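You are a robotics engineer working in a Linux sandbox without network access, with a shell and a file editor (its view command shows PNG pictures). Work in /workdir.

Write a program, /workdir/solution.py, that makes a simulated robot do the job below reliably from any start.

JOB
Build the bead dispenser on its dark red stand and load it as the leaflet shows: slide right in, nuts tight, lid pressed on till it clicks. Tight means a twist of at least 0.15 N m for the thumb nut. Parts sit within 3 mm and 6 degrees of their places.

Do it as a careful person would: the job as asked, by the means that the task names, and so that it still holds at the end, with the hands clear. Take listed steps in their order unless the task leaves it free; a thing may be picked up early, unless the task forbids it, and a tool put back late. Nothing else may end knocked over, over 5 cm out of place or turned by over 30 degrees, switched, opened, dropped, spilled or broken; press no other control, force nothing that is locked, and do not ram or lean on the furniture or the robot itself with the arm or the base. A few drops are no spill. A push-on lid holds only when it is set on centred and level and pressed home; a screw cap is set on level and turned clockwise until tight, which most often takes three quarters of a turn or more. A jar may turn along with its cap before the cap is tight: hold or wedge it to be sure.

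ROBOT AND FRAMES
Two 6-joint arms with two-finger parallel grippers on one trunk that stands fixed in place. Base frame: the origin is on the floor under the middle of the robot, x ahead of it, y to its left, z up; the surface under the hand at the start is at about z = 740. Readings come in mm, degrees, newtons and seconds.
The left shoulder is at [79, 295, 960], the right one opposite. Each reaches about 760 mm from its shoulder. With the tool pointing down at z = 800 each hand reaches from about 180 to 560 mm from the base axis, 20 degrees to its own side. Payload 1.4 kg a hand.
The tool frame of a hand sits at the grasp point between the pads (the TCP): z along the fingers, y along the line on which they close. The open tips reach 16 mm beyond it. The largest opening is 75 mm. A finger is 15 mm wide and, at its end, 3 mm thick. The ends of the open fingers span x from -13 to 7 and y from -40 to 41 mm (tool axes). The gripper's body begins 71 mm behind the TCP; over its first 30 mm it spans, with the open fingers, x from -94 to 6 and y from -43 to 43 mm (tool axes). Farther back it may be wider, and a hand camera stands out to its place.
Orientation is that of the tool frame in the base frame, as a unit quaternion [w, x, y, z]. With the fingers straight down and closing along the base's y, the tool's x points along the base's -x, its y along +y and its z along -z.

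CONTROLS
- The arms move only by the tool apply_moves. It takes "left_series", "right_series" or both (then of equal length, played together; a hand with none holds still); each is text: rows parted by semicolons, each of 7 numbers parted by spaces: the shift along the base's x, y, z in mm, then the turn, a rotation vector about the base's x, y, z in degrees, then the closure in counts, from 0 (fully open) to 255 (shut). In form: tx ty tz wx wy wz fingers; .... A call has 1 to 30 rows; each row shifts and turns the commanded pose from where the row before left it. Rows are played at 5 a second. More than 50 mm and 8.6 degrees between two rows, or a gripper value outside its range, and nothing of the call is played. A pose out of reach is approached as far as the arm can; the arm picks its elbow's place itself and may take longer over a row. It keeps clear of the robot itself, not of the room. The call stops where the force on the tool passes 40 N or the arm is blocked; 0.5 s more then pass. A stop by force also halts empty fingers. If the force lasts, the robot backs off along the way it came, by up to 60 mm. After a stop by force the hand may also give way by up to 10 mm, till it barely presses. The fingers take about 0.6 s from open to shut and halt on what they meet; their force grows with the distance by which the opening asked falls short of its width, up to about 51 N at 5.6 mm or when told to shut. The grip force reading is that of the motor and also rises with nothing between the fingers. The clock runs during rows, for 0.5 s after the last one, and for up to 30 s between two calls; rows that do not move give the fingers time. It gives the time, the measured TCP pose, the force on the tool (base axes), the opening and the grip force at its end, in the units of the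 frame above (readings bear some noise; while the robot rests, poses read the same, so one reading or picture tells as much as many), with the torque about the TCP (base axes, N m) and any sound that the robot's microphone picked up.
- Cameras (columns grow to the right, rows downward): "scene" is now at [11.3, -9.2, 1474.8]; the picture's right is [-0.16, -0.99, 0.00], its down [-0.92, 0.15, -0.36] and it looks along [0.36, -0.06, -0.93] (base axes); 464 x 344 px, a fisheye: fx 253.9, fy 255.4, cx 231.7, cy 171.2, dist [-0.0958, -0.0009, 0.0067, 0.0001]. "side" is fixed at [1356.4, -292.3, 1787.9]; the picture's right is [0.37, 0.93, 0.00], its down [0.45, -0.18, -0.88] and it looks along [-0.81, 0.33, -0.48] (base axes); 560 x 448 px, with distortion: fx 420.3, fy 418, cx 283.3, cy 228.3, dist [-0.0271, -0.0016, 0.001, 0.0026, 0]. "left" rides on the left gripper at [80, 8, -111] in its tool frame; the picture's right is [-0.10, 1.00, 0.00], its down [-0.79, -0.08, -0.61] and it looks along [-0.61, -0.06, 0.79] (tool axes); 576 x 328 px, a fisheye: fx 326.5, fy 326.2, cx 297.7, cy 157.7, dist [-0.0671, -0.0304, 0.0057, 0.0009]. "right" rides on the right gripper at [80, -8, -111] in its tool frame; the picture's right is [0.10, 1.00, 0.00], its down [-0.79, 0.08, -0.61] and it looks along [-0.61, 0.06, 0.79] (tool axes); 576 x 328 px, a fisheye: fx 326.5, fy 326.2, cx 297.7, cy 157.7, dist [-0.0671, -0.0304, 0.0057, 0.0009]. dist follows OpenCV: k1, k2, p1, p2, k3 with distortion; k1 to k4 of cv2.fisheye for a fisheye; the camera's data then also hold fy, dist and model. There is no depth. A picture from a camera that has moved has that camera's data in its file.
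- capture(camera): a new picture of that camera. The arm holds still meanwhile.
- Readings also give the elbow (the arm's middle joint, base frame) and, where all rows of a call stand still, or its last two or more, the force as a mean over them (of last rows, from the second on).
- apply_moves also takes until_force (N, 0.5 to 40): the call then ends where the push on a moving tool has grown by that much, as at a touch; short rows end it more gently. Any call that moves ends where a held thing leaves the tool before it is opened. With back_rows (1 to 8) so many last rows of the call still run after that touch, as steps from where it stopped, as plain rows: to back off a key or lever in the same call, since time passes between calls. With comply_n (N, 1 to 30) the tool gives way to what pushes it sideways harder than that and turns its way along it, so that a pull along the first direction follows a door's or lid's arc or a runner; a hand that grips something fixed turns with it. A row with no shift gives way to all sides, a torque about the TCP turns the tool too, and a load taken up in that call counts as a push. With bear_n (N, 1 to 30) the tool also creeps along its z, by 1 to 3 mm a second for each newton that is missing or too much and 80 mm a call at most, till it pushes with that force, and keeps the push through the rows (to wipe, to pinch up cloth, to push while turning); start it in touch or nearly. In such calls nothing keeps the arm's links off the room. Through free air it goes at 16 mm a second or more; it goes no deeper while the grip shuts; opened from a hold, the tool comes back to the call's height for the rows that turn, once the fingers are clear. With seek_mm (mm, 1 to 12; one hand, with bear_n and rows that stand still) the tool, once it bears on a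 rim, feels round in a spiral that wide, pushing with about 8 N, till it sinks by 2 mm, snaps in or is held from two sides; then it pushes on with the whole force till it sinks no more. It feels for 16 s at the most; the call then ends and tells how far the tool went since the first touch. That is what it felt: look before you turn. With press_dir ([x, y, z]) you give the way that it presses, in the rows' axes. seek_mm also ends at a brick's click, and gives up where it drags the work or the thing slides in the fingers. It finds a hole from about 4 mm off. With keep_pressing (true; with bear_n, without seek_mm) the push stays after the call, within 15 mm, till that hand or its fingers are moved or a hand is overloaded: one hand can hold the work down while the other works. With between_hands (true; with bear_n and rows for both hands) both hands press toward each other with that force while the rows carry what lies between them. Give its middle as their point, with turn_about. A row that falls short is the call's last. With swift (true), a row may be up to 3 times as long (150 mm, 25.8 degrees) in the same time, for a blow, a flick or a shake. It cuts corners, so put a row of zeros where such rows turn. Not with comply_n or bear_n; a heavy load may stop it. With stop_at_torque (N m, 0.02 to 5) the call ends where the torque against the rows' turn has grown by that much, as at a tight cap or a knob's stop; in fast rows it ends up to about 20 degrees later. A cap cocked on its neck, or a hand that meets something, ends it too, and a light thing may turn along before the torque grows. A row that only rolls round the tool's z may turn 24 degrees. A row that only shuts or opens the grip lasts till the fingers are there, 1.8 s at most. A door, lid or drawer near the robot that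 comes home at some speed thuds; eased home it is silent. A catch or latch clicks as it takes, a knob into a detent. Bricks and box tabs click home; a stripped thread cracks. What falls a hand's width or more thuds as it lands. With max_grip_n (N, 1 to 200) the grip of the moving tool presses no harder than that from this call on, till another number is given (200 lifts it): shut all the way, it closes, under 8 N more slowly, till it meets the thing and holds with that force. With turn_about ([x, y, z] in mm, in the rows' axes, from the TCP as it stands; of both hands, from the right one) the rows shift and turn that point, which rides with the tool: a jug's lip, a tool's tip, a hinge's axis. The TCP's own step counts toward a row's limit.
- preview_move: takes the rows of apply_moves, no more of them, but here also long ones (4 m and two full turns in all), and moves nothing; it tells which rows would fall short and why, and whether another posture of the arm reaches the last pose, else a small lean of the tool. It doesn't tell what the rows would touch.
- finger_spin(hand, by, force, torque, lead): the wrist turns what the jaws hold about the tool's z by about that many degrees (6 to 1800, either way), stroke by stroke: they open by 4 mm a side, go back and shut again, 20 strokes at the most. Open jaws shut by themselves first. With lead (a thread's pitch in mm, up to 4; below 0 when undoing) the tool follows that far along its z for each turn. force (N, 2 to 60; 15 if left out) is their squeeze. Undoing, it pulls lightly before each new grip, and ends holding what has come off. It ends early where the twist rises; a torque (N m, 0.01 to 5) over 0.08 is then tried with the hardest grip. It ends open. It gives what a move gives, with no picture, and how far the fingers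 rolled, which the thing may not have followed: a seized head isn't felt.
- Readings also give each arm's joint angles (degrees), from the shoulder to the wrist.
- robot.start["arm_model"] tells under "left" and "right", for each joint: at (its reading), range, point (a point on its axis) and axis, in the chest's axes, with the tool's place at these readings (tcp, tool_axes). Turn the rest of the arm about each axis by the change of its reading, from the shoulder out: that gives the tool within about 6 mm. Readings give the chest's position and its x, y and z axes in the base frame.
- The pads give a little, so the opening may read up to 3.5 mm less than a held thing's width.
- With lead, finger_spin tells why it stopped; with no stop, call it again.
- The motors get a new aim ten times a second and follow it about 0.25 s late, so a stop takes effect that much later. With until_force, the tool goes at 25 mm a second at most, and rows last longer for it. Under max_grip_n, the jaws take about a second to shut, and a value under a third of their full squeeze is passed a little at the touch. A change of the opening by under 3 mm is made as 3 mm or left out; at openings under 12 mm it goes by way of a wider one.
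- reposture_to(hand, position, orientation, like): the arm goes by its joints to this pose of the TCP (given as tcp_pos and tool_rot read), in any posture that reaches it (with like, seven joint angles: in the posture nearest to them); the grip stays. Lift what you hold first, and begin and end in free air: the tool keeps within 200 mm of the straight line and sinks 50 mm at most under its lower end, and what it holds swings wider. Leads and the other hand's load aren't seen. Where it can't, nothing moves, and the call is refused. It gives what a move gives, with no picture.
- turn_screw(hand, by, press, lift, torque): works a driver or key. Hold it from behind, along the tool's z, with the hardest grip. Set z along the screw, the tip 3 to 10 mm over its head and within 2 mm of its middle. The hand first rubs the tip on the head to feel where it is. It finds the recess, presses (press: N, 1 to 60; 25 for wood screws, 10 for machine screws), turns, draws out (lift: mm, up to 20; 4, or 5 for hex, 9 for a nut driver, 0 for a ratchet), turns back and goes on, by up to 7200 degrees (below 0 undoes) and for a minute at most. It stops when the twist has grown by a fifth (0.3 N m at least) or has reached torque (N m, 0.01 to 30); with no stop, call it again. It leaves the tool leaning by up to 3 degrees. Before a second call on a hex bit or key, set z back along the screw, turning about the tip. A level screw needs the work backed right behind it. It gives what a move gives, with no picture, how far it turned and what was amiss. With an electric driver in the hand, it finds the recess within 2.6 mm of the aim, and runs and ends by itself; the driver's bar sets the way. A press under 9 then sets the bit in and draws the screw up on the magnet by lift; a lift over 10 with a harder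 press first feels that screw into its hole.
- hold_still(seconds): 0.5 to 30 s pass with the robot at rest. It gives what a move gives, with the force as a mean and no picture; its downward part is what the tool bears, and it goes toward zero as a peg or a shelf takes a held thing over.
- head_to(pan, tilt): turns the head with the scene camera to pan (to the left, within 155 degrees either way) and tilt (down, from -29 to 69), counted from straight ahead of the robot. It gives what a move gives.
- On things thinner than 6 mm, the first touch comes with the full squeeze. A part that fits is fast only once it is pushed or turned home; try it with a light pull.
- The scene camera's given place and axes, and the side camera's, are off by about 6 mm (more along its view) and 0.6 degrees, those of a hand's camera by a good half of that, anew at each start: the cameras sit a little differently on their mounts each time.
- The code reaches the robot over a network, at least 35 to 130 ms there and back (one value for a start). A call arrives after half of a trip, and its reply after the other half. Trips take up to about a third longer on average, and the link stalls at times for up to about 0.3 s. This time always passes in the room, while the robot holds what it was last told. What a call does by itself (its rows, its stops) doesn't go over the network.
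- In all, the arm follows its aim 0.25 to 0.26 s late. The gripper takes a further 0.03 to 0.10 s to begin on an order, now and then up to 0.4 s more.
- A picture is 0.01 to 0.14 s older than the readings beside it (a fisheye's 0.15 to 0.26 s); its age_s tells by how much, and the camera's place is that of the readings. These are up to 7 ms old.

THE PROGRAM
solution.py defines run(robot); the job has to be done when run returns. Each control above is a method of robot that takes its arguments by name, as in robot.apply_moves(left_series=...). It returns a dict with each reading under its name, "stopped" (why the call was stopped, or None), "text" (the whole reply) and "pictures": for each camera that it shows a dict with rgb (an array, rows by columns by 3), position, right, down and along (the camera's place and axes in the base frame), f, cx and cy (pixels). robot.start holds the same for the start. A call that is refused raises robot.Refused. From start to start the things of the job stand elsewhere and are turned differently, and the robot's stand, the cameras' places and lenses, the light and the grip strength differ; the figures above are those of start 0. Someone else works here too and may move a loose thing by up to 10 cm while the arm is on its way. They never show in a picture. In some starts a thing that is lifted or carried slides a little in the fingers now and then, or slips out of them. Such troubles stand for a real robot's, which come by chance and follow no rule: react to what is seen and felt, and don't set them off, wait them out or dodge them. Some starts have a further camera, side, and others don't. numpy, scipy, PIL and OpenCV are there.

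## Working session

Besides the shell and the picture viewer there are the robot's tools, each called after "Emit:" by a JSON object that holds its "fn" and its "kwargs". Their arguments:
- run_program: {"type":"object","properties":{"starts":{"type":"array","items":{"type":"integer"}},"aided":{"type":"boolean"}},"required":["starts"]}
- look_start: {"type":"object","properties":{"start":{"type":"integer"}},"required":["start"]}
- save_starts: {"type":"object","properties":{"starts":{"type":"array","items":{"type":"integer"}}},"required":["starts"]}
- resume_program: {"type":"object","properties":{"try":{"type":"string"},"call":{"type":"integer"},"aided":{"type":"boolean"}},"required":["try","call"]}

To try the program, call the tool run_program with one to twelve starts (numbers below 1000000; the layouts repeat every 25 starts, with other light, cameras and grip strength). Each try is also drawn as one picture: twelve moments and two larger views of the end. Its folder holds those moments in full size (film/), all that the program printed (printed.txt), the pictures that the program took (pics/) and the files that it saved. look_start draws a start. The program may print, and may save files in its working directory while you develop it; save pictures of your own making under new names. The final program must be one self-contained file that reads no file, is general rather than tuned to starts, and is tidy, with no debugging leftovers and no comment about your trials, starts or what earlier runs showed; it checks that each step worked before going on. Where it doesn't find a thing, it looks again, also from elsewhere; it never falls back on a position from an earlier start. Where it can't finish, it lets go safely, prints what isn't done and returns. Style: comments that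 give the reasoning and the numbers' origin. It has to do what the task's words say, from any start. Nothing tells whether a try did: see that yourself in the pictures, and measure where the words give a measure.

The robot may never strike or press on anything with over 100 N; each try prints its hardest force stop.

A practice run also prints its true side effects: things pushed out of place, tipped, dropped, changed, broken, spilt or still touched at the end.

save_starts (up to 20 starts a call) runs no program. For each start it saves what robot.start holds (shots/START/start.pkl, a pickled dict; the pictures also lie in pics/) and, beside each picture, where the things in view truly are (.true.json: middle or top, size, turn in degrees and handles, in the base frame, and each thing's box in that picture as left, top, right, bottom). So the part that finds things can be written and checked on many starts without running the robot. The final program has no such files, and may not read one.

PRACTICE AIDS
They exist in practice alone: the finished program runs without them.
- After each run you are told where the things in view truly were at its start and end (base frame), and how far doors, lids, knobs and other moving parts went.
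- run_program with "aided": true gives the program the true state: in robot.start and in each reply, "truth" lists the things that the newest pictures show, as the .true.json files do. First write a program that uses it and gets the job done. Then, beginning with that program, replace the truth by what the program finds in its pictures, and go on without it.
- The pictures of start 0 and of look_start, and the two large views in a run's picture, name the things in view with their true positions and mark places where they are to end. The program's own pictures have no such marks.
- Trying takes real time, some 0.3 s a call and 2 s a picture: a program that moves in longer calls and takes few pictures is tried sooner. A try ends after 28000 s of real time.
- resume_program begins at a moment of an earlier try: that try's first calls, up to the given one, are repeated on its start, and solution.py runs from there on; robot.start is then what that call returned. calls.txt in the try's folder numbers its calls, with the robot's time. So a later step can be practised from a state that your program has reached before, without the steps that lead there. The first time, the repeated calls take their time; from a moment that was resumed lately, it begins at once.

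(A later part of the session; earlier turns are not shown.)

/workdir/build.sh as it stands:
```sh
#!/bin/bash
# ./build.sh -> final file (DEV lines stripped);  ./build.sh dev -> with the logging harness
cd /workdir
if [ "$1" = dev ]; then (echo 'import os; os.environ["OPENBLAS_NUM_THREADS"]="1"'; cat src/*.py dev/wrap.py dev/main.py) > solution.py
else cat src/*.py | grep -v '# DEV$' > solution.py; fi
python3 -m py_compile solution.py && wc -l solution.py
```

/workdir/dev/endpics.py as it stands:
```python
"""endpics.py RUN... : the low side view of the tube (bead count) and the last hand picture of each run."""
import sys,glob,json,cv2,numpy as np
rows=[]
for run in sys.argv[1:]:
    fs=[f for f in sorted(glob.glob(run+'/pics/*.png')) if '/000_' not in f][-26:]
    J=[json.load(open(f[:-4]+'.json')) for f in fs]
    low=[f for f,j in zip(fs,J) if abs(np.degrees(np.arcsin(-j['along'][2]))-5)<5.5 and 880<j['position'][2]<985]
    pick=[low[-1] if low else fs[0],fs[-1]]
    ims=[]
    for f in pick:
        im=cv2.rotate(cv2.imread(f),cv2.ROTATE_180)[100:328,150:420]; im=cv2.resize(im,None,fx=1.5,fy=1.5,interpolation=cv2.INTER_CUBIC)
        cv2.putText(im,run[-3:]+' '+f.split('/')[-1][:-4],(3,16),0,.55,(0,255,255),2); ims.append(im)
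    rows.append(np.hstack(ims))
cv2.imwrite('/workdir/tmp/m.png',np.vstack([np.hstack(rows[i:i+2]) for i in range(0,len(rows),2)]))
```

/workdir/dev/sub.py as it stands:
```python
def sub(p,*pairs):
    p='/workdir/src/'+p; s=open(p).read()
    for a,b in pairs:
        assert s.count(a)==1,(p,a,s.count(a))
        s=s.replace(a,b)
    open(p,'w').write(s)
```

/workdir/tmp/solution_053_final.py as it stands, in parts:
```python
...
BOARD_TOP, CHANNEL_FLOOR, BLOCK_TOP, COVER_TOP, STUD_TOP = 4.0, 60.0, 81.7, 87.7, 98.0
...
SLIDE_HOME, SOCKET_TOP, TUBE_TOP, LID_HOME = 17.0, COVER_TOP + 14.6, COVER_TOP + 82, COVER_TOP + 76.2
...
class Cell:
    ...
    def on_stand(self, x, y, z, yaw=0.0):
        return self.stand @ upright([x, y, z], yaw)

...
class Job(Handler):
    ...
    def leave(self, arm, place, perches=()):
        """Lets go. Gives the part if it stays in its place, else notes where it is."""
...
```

```bash
cd /workdir; grep -n "def confirm" -A50 src/*.py | cut -d- -f2- | head -120; grep -n "def leave" -A30 src/*.py | cut -d- -f2- | head -60
```

```text
src/i_job.py:127:    def confirm(self, arm, part, place, within=2.5, perches=()):
128-        """Whether a part shows in its place, from where the hand is or from other sides.
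129-
130-        A seated part shows up to 2 mm off and one that is perched on a rim 3 mm
131-        or more, so all clear views count, and not just the best. A fit tends to
132-        stay where it starts, so it also starts from the poses `perches`; by
133-        chance one of those scores up to 0.07 more, and the true one over 0.2.
134-        """
135-        doubt, others, errors = [2, 2, 1, 2, 2, 0.01 if part.kind in ROUND else 2], self.others(part), []
136-        for turn in (None, 35, -35, 0, 70, -70):
137-            if turn is not None and not self.look_at(arm, place[:3, 3], turn):
138-                continue
139-            view = self.look(arm)
140-            fits = [view.fit(part.shape, T, doubt, others, 5.5) for T in (place, *perches)]
141-            fit = max(fits, key=lambda f: f.score + 0.13 * (f is fits[0]))
142-            error = difference(fit.T, place)
143-            print("  left", part.kind, round(fit.score, 2), fit.count, error, self.true_error(Part(part.kind, fit.T)))  # DEV
144-            if fit.score > 0.35 and fit.count >= 25 and not view.hidden(part.shape, place, others):
145-                errors.append(max(norm(error[:3]) / within, norm(error[3:]) / 4.5))
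146-                if np.mean(errors) < 1:
147-                    return True
148-        return False
149-
150-    def leave(self, arm, place, perches=()):
151-        """Lets go. Gives the part if it stays in its place, else notes where it is."""
152-        part = arm.held
153-        self.let_go(arm)
154-        if self.confirm(arm, part, place, perches=perches):
155-            part.T, part.done = place, True
156-            return part
157-        doubt = [6, 6, 6, 8, 8, 0.01 if part.kind in ROUND else 6]
158-        fit = arm.view.fit_around(part.shape, place, doubt, (-8, 0, 8), self.others(part), 8)
159-        if fit.score < 0.5:
160-            raise Lost(part, "it didn't stay in its place")
161-        part.T = fit.T
162-        self.inspect(part)
163-        return None
164-
165-    def merge(self, part):
166-        """From now on a fitted part counts toward the stand's outline."""
167-        self.stand_shape = self.stand_shape.joined(part.shape, apply(inv(self.stand), part.T[:3, 3]))
168-        part.shape = None
169-
170-    def fit_slide(self):
171-        # Its far end is hard to see, so it is lowered in 10 mm short of the channel's
172-        # end and then pushed 6 mm past it; the arm gives by that much.
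173-        arm, goal = self.fetch("slide", [self.on_stand(SLIDE_HOME + 10, 0, CHANNEL_FLOOR)])
174-        self.bring(arm, shifted(goal, 27 * UP))
175-        self.insert(arm, goal, BLOCK_TOP - CHANNEL_FLOOR, 7, lever=60)
176-        self.carry(arm, goal)
177-        for x in (-6, -2.5):
src/i_job.py:150:    def leave(self, arm, place, perches=()):
151-        """Lets go. Gives the part if it stays in its place, else notes where it is."""
152-        part = arm.held
153-        self.let_go(arm)
154-        if self.confirm(arm, part, place, perches=perches):
155-            part.T, part.done = place, True
156-            return part
157-        doubt = [6, 6, 6, 8, 8, 0.01 if part.kind in ROUND else 6]
158-        fit = arm.view.fit_around(part.shape, place, doubt, (-8, 0, 8), self.others(part), 8)
159-        if fit.score < 0.5:
160-            raise Lost(part, "it didn't stay in its place")
161-        part.T = fit.T
162-        self.inspect(part)
163-        return None
164-
165-    def merge(self, part):
166-        """From now on a fitted part counts toward the stand's outline."""
167-        self.stand_shape = self.stand_shape.joined(part.shape, apply(inv(self.stand), part.T[:3, 3]))
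168-        part.shape = None
169-
170-    def fit_slide(self):
171-        # Its far end is hard to see, so it is lowered in 10 mm short of the channel's
172-        # end and then pushed 6 mm past it; the arm gives by that much.
173-        arm, goal = self.fetch("slide", [self.on_stand(SLIDE_HOME + 10, 0, CHANNEL_FLOOR)])
174-        self.bring(arm, shifted(goal, 27 * UP))
175-        self.insert(arm, goal, BLOCK_TOP - CHANNEL_FLOOR, 7, lever=60)
176-        self.carry(arm, goal)
177-        for x in (-6, -2.5):
178-            self.carry(arm, self.on_stand(SLIDE_HOME + x, 0, CHANNEL_FLOOR))
179-        part = self.leave(arm, self.on_stand(SLIDE_HOME, 0, CHANNEL_FLOOR))
180-        if part:
```

```bash
cd /workdir; sed -n 1,126p src/i_job.py
```

```text
# -------------------------------------------------------------------- the job

class Guesses:
    """Where a hole may truly be, counted from where the pictures put it.

    They are off by about 2 mm along the line of sight and by 0.7 mm across it;
    one time in four, when little of the stand shows, by 2.5 mm to any side.
    """

    def __init__(self, arm, place):
        normal, sight = np.random.default_rng(0).normal, place[:3, 3] - (arm.hand @ arm.mount)[:3, 3]
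        self.spots = normal(0, 0.7, (2000, 3)) + np.outer(normal(0, 2, 2000), sight / norm(sight))
        self.spots[::4, :2] += normal(0, 2.5, (500, 2))
        self.odds, self.heights, self.best = np.ones(2000), [], np.zeros(3)

    @property
    def level(self):
        """The height of the rim."""
        return max(self.heights, default=0.0)

    def missed(self, at, on_top=False):
        """A part sent to the best guess has come to rest at `at`, so the hole is over a
        millimetre from both. If it rests flat `on_top`, its height also tells the error
        along the line of sight."""
        for spot, kept in ((at, 0.25), (self.best, 0.6)):
            self.odds *= np.maximum(kept, ramp(norm(self.spots[:, :2] - spot[:2]), 0.4, 1.5))
        self.heights += [at[2]] * bool(on_top)
        odds = self.odds
        if self.heights:
            odds = odds * (0.05 + np.exp(-0.5 * ((self.spots[:, 2] - self.level) / 0.5) ** 2))
        near = np.exp(-0.5 * (norm(self.spots[:400, None, :2] - self.spots[:, :2]) / 0.8) ** 2)
        self.best = self.spots[(near @ odds).argmax()] * [1, 1, 0]


class Job(Handler):

    def prepare(self):
        """Finds the stand, calibrates both arms on it and finds the parts."""
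        for arm in self.arms.values():
            self.park(arm)
        best = Fit(None)
        for pan, tilt in ((0, 55), (-30, 55), (30, 55), (0, 42), (-50, 45), (50, 45)):
            self.robot.head_to(pan=pan, tilt=tilt)
            time.sleep(0.3)
            picture = self.robot.capture(camera="scene")["pictures"]["scene"]
            best = max(best, self.find_stand(View(picture, camera_pose(picture))), key=lambda fit: fit.score)
            print("stand", best.score, None if best.T is None else (best.T[:3, 3], yaw_of(best.T)))  # DEV
            if best.score > 0.6:
                break
        if best.score < 0.3:
            raise Stuck("can't find the stand")
        self.stand = upright([*best.T[:2, 3], TABLE], yaw_of(best.T))
        for arm in self.arms.values():
            if not any(self.calibrate(arm) for _ in range(2)):
                raise Stuck(f"the {arm.side} camera can't make out the stand")
            print(arm.side, "mount", difference(arm.mount, arm.nominal), "off", arm.errors)  # DEV
        self.search()

    def feel_around(self, arm, T, rocking):
        """Takes the held part twice round T, out to 2.5 mm; a long one also rocks by a degree."""
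        spiral = zip(np.linspace(1, 2.5, 14), np.arange(1, 15) * np.pi / 3.5)
        offsets = [[r * np.cos(t), r * np.sin(t), 0, 0, 0, rocking * np.sin(1.5 * t)] for r, t in spiral]
        arm.go(*[nudged(T, x) @ inv(arm.grasp) for x in offsets], T @ inv(arm.grasp))

    def place_at(self, arm, rim, long):
        """Where a picture shows the held part, counted from `rim`; of a `long` one the higher end counts."""
        self.check_grasp(arm, self.look(arm))
        at = difference(arm.held.T, rim)[:3]
        if long:
            at[2] = apply(arm.held.T, arm.held.balls()[:, :3] * [1, 1, 0])[:, 2].max() - rim[2, 3]
        return at

    def gauge(self, arm, rim, guesses):
        """Sets the held nut on top of its stud, 4 mm off the middle, to see how high that is.

        A picture may be 3 mm wrong about a nut's height, and it sinks by only 5.
        """
        guesses.best = 4 * arm.hand[:3, 1]
        self.line_up(arm, shifted(rim, guesses.best + 5 * UP))
        self.lower(arm, shifted(rim, guesses.best - 8 * UP))
        at = self.place_at(arm, rim, False)
        print("  GAUGE", at, self.true_error(arm.held))  # DEV
        guesses.missed(at, 2.5 < norm(at[:2]) < 6.5 and abs(at[2]) < 4.5)
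        self.lift_off(arm, guesses.level - at[2])

    def lift_off(self, arm, sunk):
        """Takes the held part, which is `sunk` mm below a rim, straight up to 6 mm above it."""
        arm.bias[:] = 0
        self.carry(arm, shifted(arm.held.T, (6 + sunk) * UP))

    def insert(self, arm, goal, entry, depth, lever=0.0):
        """Gets the held part, which hovers there, past the rim `entry` mm above its place.

        It is lined up and sent `depth` mm farther. The arm gives, so if it lands
        on the rim it just stays there. It is then circled a little, and if that
        doesn't help, lifted and tried again where the hole now most likely is.
        """
        rim, nut = shifted(goal, entry * UP), arm.held.kind == "nut"
        guesses = Guesses(arm, rim)
        if nut:
            self.gauge(arm, rim, guesses)
        for _ in range(10):
            aim = shifted(rim, guesses.best)
            self.line_up(arm, shifted(aim, (guesses.level + 5) * UP), lever)
            low = self.lower(arm, shifted(aim, (guesses.level - depth) * UP))
            for circled in (False, True):
                if circled:
                    self.feel_around(arm, low, rocking=lever > 0)
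                    self.lower(arm, shifted(aim, (guesses.level - depth) * UP))
                at = self.place_at(arm, rim, lever > 0)
                print("  PECK", difference(aim, rim)[:2], circled, "at", at, arm.reply[arm.side + "_force"], self.true_error(arm.held))  # DEV
                # In the hole a part is now at least 4 mm lower than on the rim. A deep
                # hole allows for a surer test: the part has to follow on to 13 mm.
                near, needed = norm(at[:2]) < 4, 7 if entry > 13 else 2.7
                if near and entry > 13 and at[2] < -1.2:
                    self.lower(arm, shifted(aim, -13 * UP))
                    at = self.place_at(arm, rim, lever > 0)
                    print("  DEEP", at, self.true_error(arm.held))  # DEV
                if near and at[2] < guesses.level - needed:
                    return
                guesses.missed(at, near and nut)
            self.lift_off(arm, guesses.level - at[2])
        raise Lost(self.put_back(arm), "it didn't go in, and needs a new grip")
```

```bash
cd /workdir; sed -n 265,520p src/i_job.py
```

```text
                stopped = arm.go(*[at(a, 1) for a in np.linspace(high, low, 5)], step=28, stop_at_torque=0.3)
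                yaw = low + wrap(yaw_of(arm.hand @ inv(at(low, 0))))
                wary = bool(stopped) or twist_felt() > limit - 0.08
                free += [twist_felt()] * (not wary)
            turns += max(high - yaw, 20) / 360
            print("  turn", round(high - yaw), round(turns, 1), hard, arm.opening, arm.reply[arm.side + "_ft_torque"], arm.reply[arm.side + "_force"], (arm.reply["stopped"] or "")[:60])  # DEV
            arm.jaws(32)
        arm.jaws(32)
        arm.go(at(yaw, HOVER))
        # Should it resist early, a picture has to show that it is down on the cover.
        return hard == 3 and (turns > 5.5 or self.confirm(arm, nut, nut.T))

    def fit_cup(self):
        place = self.on_stand(*RING, BOARD_TOP)
        arm, goal = self.fetch("cup", [place])
        # The fingertips have to stay above the ring.
        hand = inv(arm.grasp)
        if hand[2, 3] - tip_depth(180 - tilt_of(hand)) < RING_TOP - BOARD_TOP - 0.5:
            raise Lost(self.put_back(arm), "it rode up in the fingers, and needs a new grip")
        # On its way down it passes within a millimetre of the chute's lip, 26 mm up.
        outward = -0.8 * self.stand[:3, 1]
        self.bring(arm, shifted(goal, 30 * UP))
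        self.line_up(arm, shifted(goal, 30 * UP + outward))
        self.carry(arm, shifted(goal, 12 * UP + outward))
        self.insert(arm, goal, RING_TOP - BOARD_TOP, 8)
        # With one side up on the 5 mm ring it would be 3 mm aside and up, and tilt by 7 degrees.
        sides = circle(1, 0, n=6)[:, :3]
        return self.leave(arm, goal, [nudged(goal, [*3 * (d + UP), *7 * np.cross(d, UP)]) for d in sides])

    def fit_tube(self):
        arm, goal = self.fetch("tube", [self.on_stand(0, 0, COVER_TOP)])
        self.bring(arm, shifted(goal, 20 * UP))
        self.insert(arm, goal, SOCKET_TOP - COVER_TOP, 7)
        self.lower(arm, shifted(goal, -3 * UP))
        return self.leave(arm, goal)

    @property
    def tube(self):
        return next(part for part in self.parts if part.kind == "tube")

    def over_tube(self, arm, goal):
        """Brings the held part above `goal`, and gives that pose set right by the
        tube's mouth: the tube has a degree or two of play in its socket."""
        self.bring(arm, shifted(goal, 10 * UP))
        tube, mouth = self.tube, [0, 0, TUBE_TOP - COVER_TOP]
        fit = arm.view.fit(tube.shape, tube.T, [0.8, 0.8, 0.7, 0.8, 0.8, 0.01], self.others(tube), 5.5)
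        print("  mouth", round(fit.score, 2), fit.count, apply(fit.T, mouth) - apply(tube.T, mouth))  # DEV
        return shifted(goal, apply(fit.T, mouth) - apply(tube.T, mouth)) if fit.score > 0.3 else goal

    def load_bead(self):
        arm, goal = self.fetch("bead", [self.on_stand(0, 0, TUBE_TOP + 2)])
        # Opening fingers would catch the tube's rim, so their tips stay 6 mm above it.
        hand = goal @ inv(arm.grasp)
        tips = hand[2, 3] - tip_depth(180 - tilt_of(hand)) - TABLE - TUBE_TOP
        goal = self.over_tube(arm, shifted(goal, max(0, 6 - tips) * UP))
        bead = arm.held
        try:
            self.line_up(arm, goal)
            self.let_go(arm)
        except Lost:
            # The mouth is 5 mm wider than a bead all round, so one that slips here falls in.
            if norm(bead.T[:2, 3] - goal[:2, 3]) > 5:
                raise
        bead.T, bead.done, bead.shape = self.on_stand(0, 0, CHANNEL_FLOOR), True, None
        if not self.confirm(arm, self.tube, self.tube.T, 4):
            raise Stuck("the tube is no longer in its socket")
        return bead

    def count_beads(self):
        """Checks that the tube holds all three beads, and loads any that went astray."""
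        if self.third_bead_shows():
            return True
        counted = next(part for part in self.parts if part.kind == "bead" and part.done)
        self.parts.remove(counted)
        try:
            self.search([self.stand[:3, 3]], strict=True)
        except Stuck:
            print("The top bead doesn't show in the tube, but none lies about either.")
            self.parts.append(counted)
            return True
        self.attempt(self.load_bead)
        return False

    def third_bead_shows(self):
        """Whether the pile of beads reaches above the socket, which takes all three.

        From 15 degrees above, the purple cover isn't in the background. The milky wall
        pales the bead and shifts its hue, so its lack of green is compared with that
        higher up: a bead adds 0.1 to 0.3, and what is behind the tube under 0.07.
        """
        top = apply(self.stand, [0, 0, CHANNEL_FLOOR + 5 * BEAD + 3])
        for turn, arm in itertools.product((0, 35, -35), self.nearest_first(top)):
            if self.look_at(arm, top, turn, ((240, 15), (300, 15), (380, 15))):
                view = self.look(arm)
                rings = [view.at(view.rgb, top + circle(3, z, n=8)[:, :3]).mean(0) for z in (0, 18, 25, 32)]
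                bead, *empty = ((r + b - 2 * g) / (r + b + 0.01) for r, g, b in rings)
                print("  PILE", arm.side, turn, round(bead, 2), round(np.median(empty), 2))  # DEV
                if bead > np.median(empty) + 0.09:
                    return True
        return False

    def fit_lid(self):
        """Presses the lid on until it clicks, which takes about 13 N."""
        arm, goal = self.fetch("lid", [self.on_stand(0, 0, LID_HOME)])
        goal = self.over_tube(arm, goal)
        # The push drives a leaning hand outward, at 45 degrees by over a millimetre.
        guesses, drift = Guesses(arm, goal), 1.7 * arm.hand[:3, 2] * [1, 1, 0]
        for _ in range(10):
            aim = shifted(goal, guesses.best - drift)
            self.line_up(arm, shifted(aim, 11 * UP))
            self.lower(arm, shifted(aim, -2 * UP))
            # On the tube's rim it stays 5.8 mm up; over it, it sinks to the catch.
            at = difference(arm.hand @ arm.grasp, goal)[:3]
            print("  PECK", difference(aim, goal)[:2], "at", at, self.true_error(arm.held))  # DEV
            if at[2] < 4.5 and "snap" not in arm.reply["text"]:
                self.lower(arm, shifted(aim, -36 * UP), 32)
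            if "snap" in arm.reply["text"]:
                lid = arm.held
                self.let_go(arm)
                if not self.confirm(arm, lid, goal, 4):
                    raise Stuck("the lid clicked, but doesn't show on the tube")
                return lid
            guesses.missed(at)
            arm.bias[:] = 0
        raise Lost(self.put_back(arm), "it didn't click, and needs a new grip")

    def attempt(self, step):
        """Repeats a step until it has worked; a lost part is searched for first."""
        for _ in range(6):
            try:
                if step():
                    return
            except Lost as trouble:
                print("Looking again for the", trouble)
                self.look_again(trouble.part)
        raise Stuck("it went wrong six times")

    def withdraw(self):
        """Sets down what a hand still holds, and parks both hands."""
        moves = [functools.partial(self.put_back, arm) for arm in self.arms.values() if arm.held]
        for move in moves + [functools.partial(self.park, arm) for arm in self.arms.values()]:
            try:
                move()
            except (Lost, Stuck, self.robot.Refused) as trouble:
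                print(f"Trouble while withdrawing ({trouble}).")


def run(robot):
    job = Job(robot)
    steps = [("slide", job.fit_slide), ("cover", job.fit_cover)]
    steps += [(f"nut {n}", functools.partial(job.fit_nut, stud)) for n, stud in enumerate(STUDS, 1)]
    steps += [("catch cup", job.fit_cup), ("tube", job.fit_tube)]
    steps += [(f"bead {n}", job.load_bead) for n in (1, 2, 3)]
    steps += [("count of the beads", job.count_beads), ("lid", job.fit_lid)]
    try:
        job.prepare()
        while steps:
            print("STEP", steps[0][0], job.arms["left"].reply["clock"])  # DEV
            job.attempt(steps[0][1])
            steps.pop(0)
        print("Done: the dispenser is built and loaded.")
    except (Stuck, robot.Refused, np.linalg.LinAlgError) as trouble:
        print(f"Stopped ({trouble}). Not done:", ", ".join(name for name, _ in steps))
    job.withdraw()
```

```bash
cd /workdir; cat > /tmp/e.py <<'EOF'
from sub import sub
sub('i_job.py',
("""        part = self.leave(arm, self.on_stand(SLIDE_HOME, 0, CHANNEL_FLOOR))
""",
"""        # Its long edges fit anywhere along the channel, so poses short of home are tried too.
        home, *short = (self.on_stand(SLIDE_HOME + x, 0, CHANNEL_FLOOR) for x in (0, 5, 10, 15))
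        part = self.leave(arm, home, short)
"""),
("chance one of those scores up to 0.07 more, and the true one over 0.2.",
 "chance one of those scores up to 0.09 more, and the true one over 0.2."))
EOF
cd dev; PYTHONPATH=. python3 /tmp/e.py; cd ..; ./build.sh; awk 'length>110' solution.py; diff solution.py tmp/solution_053_final.py; grep -n "def fetch" -A75 src/*.py | cut -d- -f3- | head -130
```

```text
2346 solution.py
2057c2057
<         chance one of those scores up to 0.09 more, and the true one over 0.2.
---
>         chance one of those scores up to 0.07 more, and the true one over 0.2.
2102,2104c2102
<         # Its long edges fit anywhere along the channel, so poses short of home are tried too.
<         home, *short = (self.on_stand(SLIDE_HOME + x, 0, CHANNEL_FLOOR) for x in (0, 5, 10, 15))
<         part = self.leave(arm, home, short)
---
>         part = self.leave(arm, self.on_stand(SLIDE_HOME, 0, CHANNEL_FLOOR))
src/h_handle.py:291:    def fetch(self, kind, goals):
        """Picks up a part so that it can go to one of `goals`; gives the arm and that goal."""
        for tries in range(9):
            loose = [p for p in self.parts if p.kind == kind and not p.done]
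            if all(tilt_of(p.T) > 30 for p in loose):
                self.stand_up(loose[0])
                continue
            loose = [p for p in loose if tilt_of(p.T) <= 30]
            plan, part = min(((self.plan(p, goals), p) for p in loose), key=lambda o: o[0].cost)
            # Dragging would topple the tube and send a bead rolling.
            if tries < 4 and kind not in ("tube", "bead") and self.too_far(part) and self.draw_in(part):
                continue
            if self.make_room(part, goals):
                continue
            detour, other = min(((self.plan_aside(p, goals), p) for p in loose), key=lambda o: o[0].cost)
            # Setting a part down on the way has to be worth a second grip.
            if plan.cost < detour.cost + 4:
                if self.take(part, plan):
                    return plan.arm, plan.goal
            elif detour.arm:
                self.set_aside(other, detour)
            else:
                # The part, or what hems it in, may have been located wrongly.
                self.forget_near(part, TOPS)
                raise Lost(part, "no hand can take it from where it seems to be")
        raise Stuck(f"no hand can take the {kind} to its place")

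    # ------------------------------------------------------------------ placing

    def carry(self, arm, T, step=6.0, **options):
        """Moves the held part straight to T; gives how far from there it got."""
        arm.go(T @ inv(arm.grasp), step=step, **options)
        return difference(arm.hand @ arm.grasp, T)

    def lower(self, arm, T, lag=6.5):
        """Sends the held part down to T in steps of 2 mm; gives the last step's pose.

        It ends at a click, at a push of 24 N, or where the part stays `lag` mm
        behind: friction accounts for 2 mm of that, and each further mm is a push
        of 0.7 N with the arm stretched out and of 2 N with it bent. The push would
        drive a leaning hand outward and tip it, so each step steers it back.
        """
        arm.bias[2], top = 0, difference(arm.hand @ arm.grasp, T)[2]
        for above in np.linspace(top, 0, 2 + int(abs(top) / 2))[1:]:
            error = self.carry(arm, shifted(T, above * UP))
            print("     low", round(above, 1), error, arm.reply[arm.side + "_force"])  # DEV
            if error[2] > lag or "snap" in arm.reply["text"] or arm.reply[arm.side + "_force"][2] > 24:
                break
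            arm.bias = np.clip(arm.bias - error * [0.6, 0.6, 0, 0.4, 0.4, 0.4], -lag, lag)
        return shifted(T, above * UP)

    def let_go(self, arm):
        """Stops pushing, opens and rises clear of the part.

        It opens by 4 mm a side, but by 10 on top of the tube, where there is room.
        """
        arm.play(between(arm.side, arm.aim, arm.read, 12))
        part = arm.unhand()
        arm.jaws(GRIPS[part.kind][1] + (20 if part.kind in ("tube", "lid") else 8))
        arm.go(way_up(arm, arm.hand, arm.hand[2, 3] + HOVER)[-1])

    def set_down(self, arm, T):
        for _ in range(3):
            if self.travel(arm, shifted(T, HOVER * UP) @ inv(arm.grasp)):
                break
            self.bare[norm(apply(self.stand, area_grid(8).reshape(-1, 3)) - T[:3, 3]) < 50] = -1
            T = self.spot_for(arm)
        self.check_grasp(arm, self.look(arm))
        # A descending hand stops 1 to 2 mm short, and the table's height is known to 2 mm.
        self.carry(arm, shifted(T, -3 * UP))
        part = arm.held
        self.let_go(arm)
        part.T = upright([*part.T[:2, 3], TABLE], yaw_of(part.T) if part.kind not in ROUND else 0)

    def spot_for(self, arm):
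        """The free spot and turn at which the hand can best set down what it holds."""
```

Emit:
{"fn": "run_program", "kwargs": {"starts": [215,240,208,216,219,225]}}

```text
start 215: the program ran to its end; ended at 1515 s after 1073 calls; force stops 0; side effects: none; picture: runs/055_start215/film.png
truly, at the start (base frame, mm): dispenser slide middle [345.0, 215.0, 759.0], turned -2.0 degrees; dispenser cover middle [595.0, 341.0, 750.0], turned -142.0 degrees; dispenser tube middle [437.0, -215.0, 781.0], turned 4.0 degrees; catch cup middle [505.0, -201.0, 749.0], turned -149.0 degrees; gumball bead middle [416.0, 22.0, 750.0], turned -14.0 degrees; gumball bead middle [423.0, -46.0, 750.0], turned 114.0 degrees; gumball bead middle [384.0, -143.0, 750.0], turned -7.0 degrees; thumb nut middle [506.0, 245.0, 747.0], turned -6.0 degrees; thumb nut middle [658.0, 213.0, 747.0], turned -45.0 degrees; dispenser lid middle [625.0, 23.0, 746.0], turned -75.0 degrees; capsule cup middle [535.0, -348.0, 754.0], turned -90.0 degrees; bead rest middle [475.0, -55.0, 747.0], turned -90.0 degrees; puffy flower charm middle [595.0, -434.0, 746.0], turned -60.0 degrees; puffy heart charm middle [605.0, -500.0, 746.0], turned -85.0 degrees; capsule cup middle [580.0, -275.0, 754.0], turned -90.0 degrees; capsule cup middle [615.0, -350.0, 754.0], turned -90.0 degrees
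truly, at the end (base frame, mm): dispenser slide middle [555.0, 112.0, 819.0], turned -90.0 degrees; dispenser cover middle [555.0, 129.0, 832.0], turned -89.0 degrees; dispenser tube middle [556.0, 129.0, 868.0], turned 146.0 degrees; catch cup middle [480.0, 96.0, 753.0], turned -83.0 degrees; gumball bead middle [556.0, 131.0, 849.0], turned 11.0 degrees; thumb nut middle [583.0, 85.0, 834.0], turned 6.0 degrees; thumb nut middle [527.0, 175.0, 834.0], turned -13.0 degrees; dispenser lid middle [556.0, 129.0, 910.0], turned -91.0 degrees
Looking again for the slide: it didn't go in, and needs a new grip
Looking again for the slide: it isn't where it was
Looking again for the slide: it slipped out of the fingers
Done: the dispenser is built and loaded.

start 240: the program ran to its end; ended at 1197 s after 773 calls; force stops 0; side effects: none; picture: runs/055_start240/film.png
truly, at the start (base frame, mm): dispenser slide middle [345.0, 215.0, 759.0], turned -2.0 degrees; dispenser cover middle [595.0, 341.0, 750.0], turned -142.0 degrees; dispenser tube middle [437.0, -215.0, 781.0], turned 4.0 degrees; catch cup middle [505.0, -201.0, 749.0], turned -149.0 degrees; gumball bead middle [416.0, 22.0, 750.0], turned -14.0 degrees; gumball bead middle [423.0, -46.0, 750.0], turned 114.0 degrees; gumball bead middle [384.0, -143.0, 750.0], turned -7.0 degrees; thumb nut middle [506.0, 245.0, 747.0], turned -6.0 degrees; thumb nut middle [658.0, 213.0, 747.0], turned -45.0 degrees; dispenser lid middle [625.0, 23.0, 746.0], turned -75.0 degrees; bead rest middle [475.0, -55.0, 747.0], turned -90.0 degrees; capsule cup middle [580.0, -275.0, 754.0], turned -90.0 degrees
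truly, at the end (base frame, mm): dispenser slide middle [555.0, 113.0, 819.0], turned -90.0 degrees; dispenser cover middle [555.0, 129.0, 832.0], turned -90.0 degrees; dispenser tube middle [556.0, 129.0, 868.0], turned 147.0 degrees; catch cup middle [480.0, 96.0, 753.0], turned -87.0 degrees; gumball bead middle [553.0, 131.0, 810.0], turned 47.0 degrees; gumball bead middle [557.0, 129.0, 829.0], turned -125.0 degrees; gumball bead middle [555.0, 130.0, 849.0], turned 12.0 degrees; thumb nut middle [583.0, 85.0, 834.0], turned 11.0 degrees; thumb nut middle [527.0, 175.0, 834.0], turned -19.0 degrees; dispenser lid middle [556.0, 129.0, 910.0], turned -74.0 degrees
Done: the dispenser is built and loaded.

start 208: the program ran to its end; ended at 995 s after 665 calls; force stops 0; side effects: none; picture: runs/055_start208/film.png
truly, at the start (base frame, mm): dispenser slide middle [129.0, 524.0, 759.0], turned 173.0 degrees; dispenser cover middle [177.0, 650.0, 750.0], turned 146.0 degrees; dispenser tube middle [573.0, 166.0, 781.0], turned 178.0 degrees; catch cup middle [689.0, 303.0, 749.0], turned -8.0 degrees; gumball bead middle [333.0, 437.0, 754.0], turned -18.0 degrees; gumball bead middle [410.0, 225.0, 750.0], turned 8.0 degrees; gumball bead middle [524.0, 242.0, 764.0], turned -45.0 degrees; thumb nut middle [210.0, 339.0, 747.0], turned 149.0 degrees; thumb nut middle [295.0, 528.0, 747.0], turned -50.0 degrees; dispenser lid middle [596.0, 316.0, 746.0], turned 99.0 degrees; bead rest middle [489.0, 277.0, 747.0], turned -45.0 degrees
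truly, at the end (base frame, mm): dispenser slide middle [419.0, 437.0, 819.0], turned -45.0 degrees; dispenser cover middle [406.0, 449.0, 832.0], turned 135.0 degrees; dispenser tube middle [406.0, 449.0, 868.0], turned 179.0 degrees; catch cup middle [378.0, 372.0, 753.0], turned 21.0 degrees; gumball bead middle [407.0, 450.0, 849.0], turned 66.0 degrees; gumball bead middle [406.0, 447.0, 830.0], turned 13.0 degrees; thumb nut middle [355.0, 461.0, 834.0], turned -59.0 degrees; thumb nut middle [458.0, 437.0, 834.0], turned -84.0 degrees; dispenser lid middle [406.0, 449.0, 910.0], turned 115.0 degrees; finished sample tray middle [434.0, 774.0, 782.0], turned 135.0 degrees
Done: the dispenser is built and loaded.

start 216: the program ran to its end; ended at 1168 s after 702 calls; force stops 0; side effects: none; picture: runs/055_start216/film.png
truly, at the start (base frame, mm): dispenser slide middle [376.0, 199.0, 759.0], turned 119.0 degrees; dispenser cover middle [552.0, 350.0, 750.0], turned 15.0 degrees; dispenser tube middle [551.0, -265.0, 781.0], turned -62.0 degrees; catch cup middle [314.0, -45.0, 749.0], turned -28.0 degrees; gumball bead middle [428.0, -82.0, 750.0], turned -164.0 degrees; gumball bead middle [486.0, -151.0, 750.0], turned 61.0 degrees; gumball bead middle [430.0, -227.0, 750.0], turned -135.0 degrees; thumb nut middle [331.0, 57.0, 747.0], turned -148.0 degrees; thumb nut middle [492.0, 167.0, 747.0], turned 170.0 degrees; dispenser lid middle [545.0, -119.0, 746.0], turned 156.0 degrees; capsule cup middle [485.0, -448.0, 754.0], turned -90.0 degrees; capsule cup middle [530.0, -375.0, 754.0], turned -90.0 degrees; puffy flower charm middle [544.0, -535.0, 746.0], turned -60.0 degrees; capsule cup middle [565.0, -450.0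, 754.0], turned -90.0 degrees; puffy heart charm middle [555.0, -600.0, 746.0], turned -85.0 degrees; bead rest middle [401.0, -166.0, 747.0], turned -102.0 degrees
truly, at the end (base frame, mm): dispenser slide middle [505.0, 12.0, 819.0], turned -90.0 degrees; dispenser cover middle [504.0, 30.0, 832.0], turned -90.0 degrees; dispenser tube middle [505.0, 30.0, 868.0], turned -61.0 degrees; catch cup middle [430.0, -4.0, 753.0], turned 42.0 degrees; gumball bead middle [506.0, 30.0, 849.0], turned -165.0 degrees; gumball bead middle [507.0, 30.0, 810.0], turned 174.0 degrees; gumball bead middle [503.0, 30.0, 830.0], turned -134.0 degrees; thumb nut middle [533.0, -15.0, 834.0], turned 75.0 degrees; thumb nut middle [477.0, 75.0, 834.0], turned -87.0 degrees; dispenser lid middle [505.0, 30.0, 910.0], turned 156.0 degrees; capsule cup middle [485.0, -448.0, 754.0], turned -90.0 degrees; puffy flower charm middle [544.0, -535.0, 746.0], turned -60.0 degrees
Done: the dispenser is built and loaded.

start 219: the program ran to its end; ended at 1322 s after 802 calls; force stops 0; side effects: none; picture: runs/055_start219/film.png
truly, at the start (base frame, mm): dispenser slide middle [440.0, 292.0, 759.0], turned 90.0 degrees; dispenser cover middle [582.0, 359.0, 750.0], turned -156.0 degrees; dispenser tube middle [636.0, -110.0, 781.0], turned 0.0 degrees; catch cup middle [656.0, -37.0, 749.0], turned -134.0 degrees; gumball bead middle [506.0, 43.0, 750.0], turned -57.0 degrees; gumball bead middle [421.0, -26.0, 750.0], turned -123.0 degrees; gumball bead middle [399.0, -121.0, 750.0], turned -173.0 degrees; thumb nut middle [393.0, 174.0, 747.0], turned -90.0 degrees; thumb nut middle [587.0, 250.0, 747.0], turned 103.0 degrees; dispenser lid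 middle [550.0, -45.0, 746.0], turned -157.0 degrees; capsule cup middle [535.0, -348.0, 754.0], turned -90.0 degrees; puffy flower charm middle [594.0, -435.0, 746.0], turned -60.0 degrees; capsule cup middle [580.0, -275.0, 754.0], turned -90.0 degrees; puffy heart charm middle [605.0, -500.0, 746.0], turned -85.0 degrees; capsule cup middle [615.0, -350.0, 754.0], turned -90.0 degrees; puffy butterfly charm middle [601.0, -560.0, 746.0], turned -78.0 degrees
truly, at the end (base frame, mm): dispenser slide middle [555.0, 112.0, 819.0], turned -90.0 degrees; dispenser cover middle [555.0, 129.0, 832.0], turned 91.0 degrees; dispenser tube middle [556.0, 129.0, 868.0], turned 161.0 degrees; catch cup middle [479.0, 97.0, 753.0], turned -138.0 degrees; gumball bead middle [555.0, 128.0, 850.0], turned 23.0 degrees; gumball bead middle [555.0, 128.0, 810.0], turned 21.0 degrees; gumball bead middle [556.0, 130.0, 830.0], turned -166.0 degrees; thumb nut middle [583.0, 85.0, 834.0], turned -79.0 degrees; thumb nut middle [527.0, 175.0, 834.0], turned -174.0 degrees; dispenser lid middle [556.0, 129.0, 910.0], turned -152.0 degrees
Looking again for the cup: it rode up in the fingers, and needs a new grip
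Looking again for the cup: it isn't where it was
Done: the dispenser is built and loaded.

start 225: the program ran to its end; ended at 1116 s after 707 calls; force stops 0; side effects: none; picture: runs/055_start225/film.png
truly, at the start (base frame, mm): dispenser slide middle [442.0, 407.0, 759.0], turned 124.0 degrees; dispenser cover middle [325.0, 229.0, 750.0], turned 39.0 degrees; dispenser tube middle [521.0, -235.0, 781.0], turned -3.0 degrees; catch cup middle [602.0, 75.0, 749.0], turned -167.0 degrees; gumball bead middle [285.0, 23.0, 762.0], turned -120.0 degrees; gumball bead middle [341.0, -69.0, 750.0], turned 127.0 degrees; gumball bead middle [283.0, -83.0, 762.0], turned 18.0 degrees; thumb nut middle [478.0, 250.0, 747.0], turned -168.0 degrees; thumb nut middle [426.0, 177.0, 747.0], turned -3.0 degrees; dispenser lid middle [453.0, -178.0, 746.0], turned -28.0 degrees; bead rest middle [302.0, -35.0, 747.0], turned -93.0 degrees; capsule cup middle [530.0, -325.0, 754.0], turned -90.0 degrees
truly, at the end (base frame, mm): dispenser slide middle [505.0, 62.0, 819.0], turned -90.0 degrees; dispenser cover middle [505.0, 79.0, 832.0], turned 91.0 degrees; dispenser tube middle [506.0, 78.0, 868.0], turned -119.0 degrees; catch cup middle [430.0, 45.0, 753.0], turned -111.0 degrees; gumball bead middle [507.0, 78.0, 829.0], turned -72.0 degrees; gumball bead middle [505.0, 78.0, 849.0], turned 39.0 degrees; thumb nut middle [533.0, 35.0, 834.0], turned -149.0 degrees; thumb nut middle [477.0, 125.0, 834.0], turned -71.0 degrees; dispenser lid middle [506.0, 78.0, 910.0], turned -29.0 degrees; capsule cup middle [485.0, -398.0, 754.0], turned -90.0 degrees; puffy flower charm middle [544.0, -485.0, 746.0], turned -60.0 degrees; puffy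 heart charm middle [555.0, -550.0, 746.0], turned -85.0 degrees; puffy butterfly charm middle [551.0, -610.0, 746.0], turned -78.0 degrees
Looking again for the cup: no hand can take it from where it seems to be
Done: the dispenser is built and loaded.
```

```bash
cd /workdir; cp solution.py tmp/solution_055_final.py; python3 dev/endpics.py runs/055_*; ls runs/055_start215
```

```text
calls.txt
film
film.png
pics
printed.txt
solution.py
```

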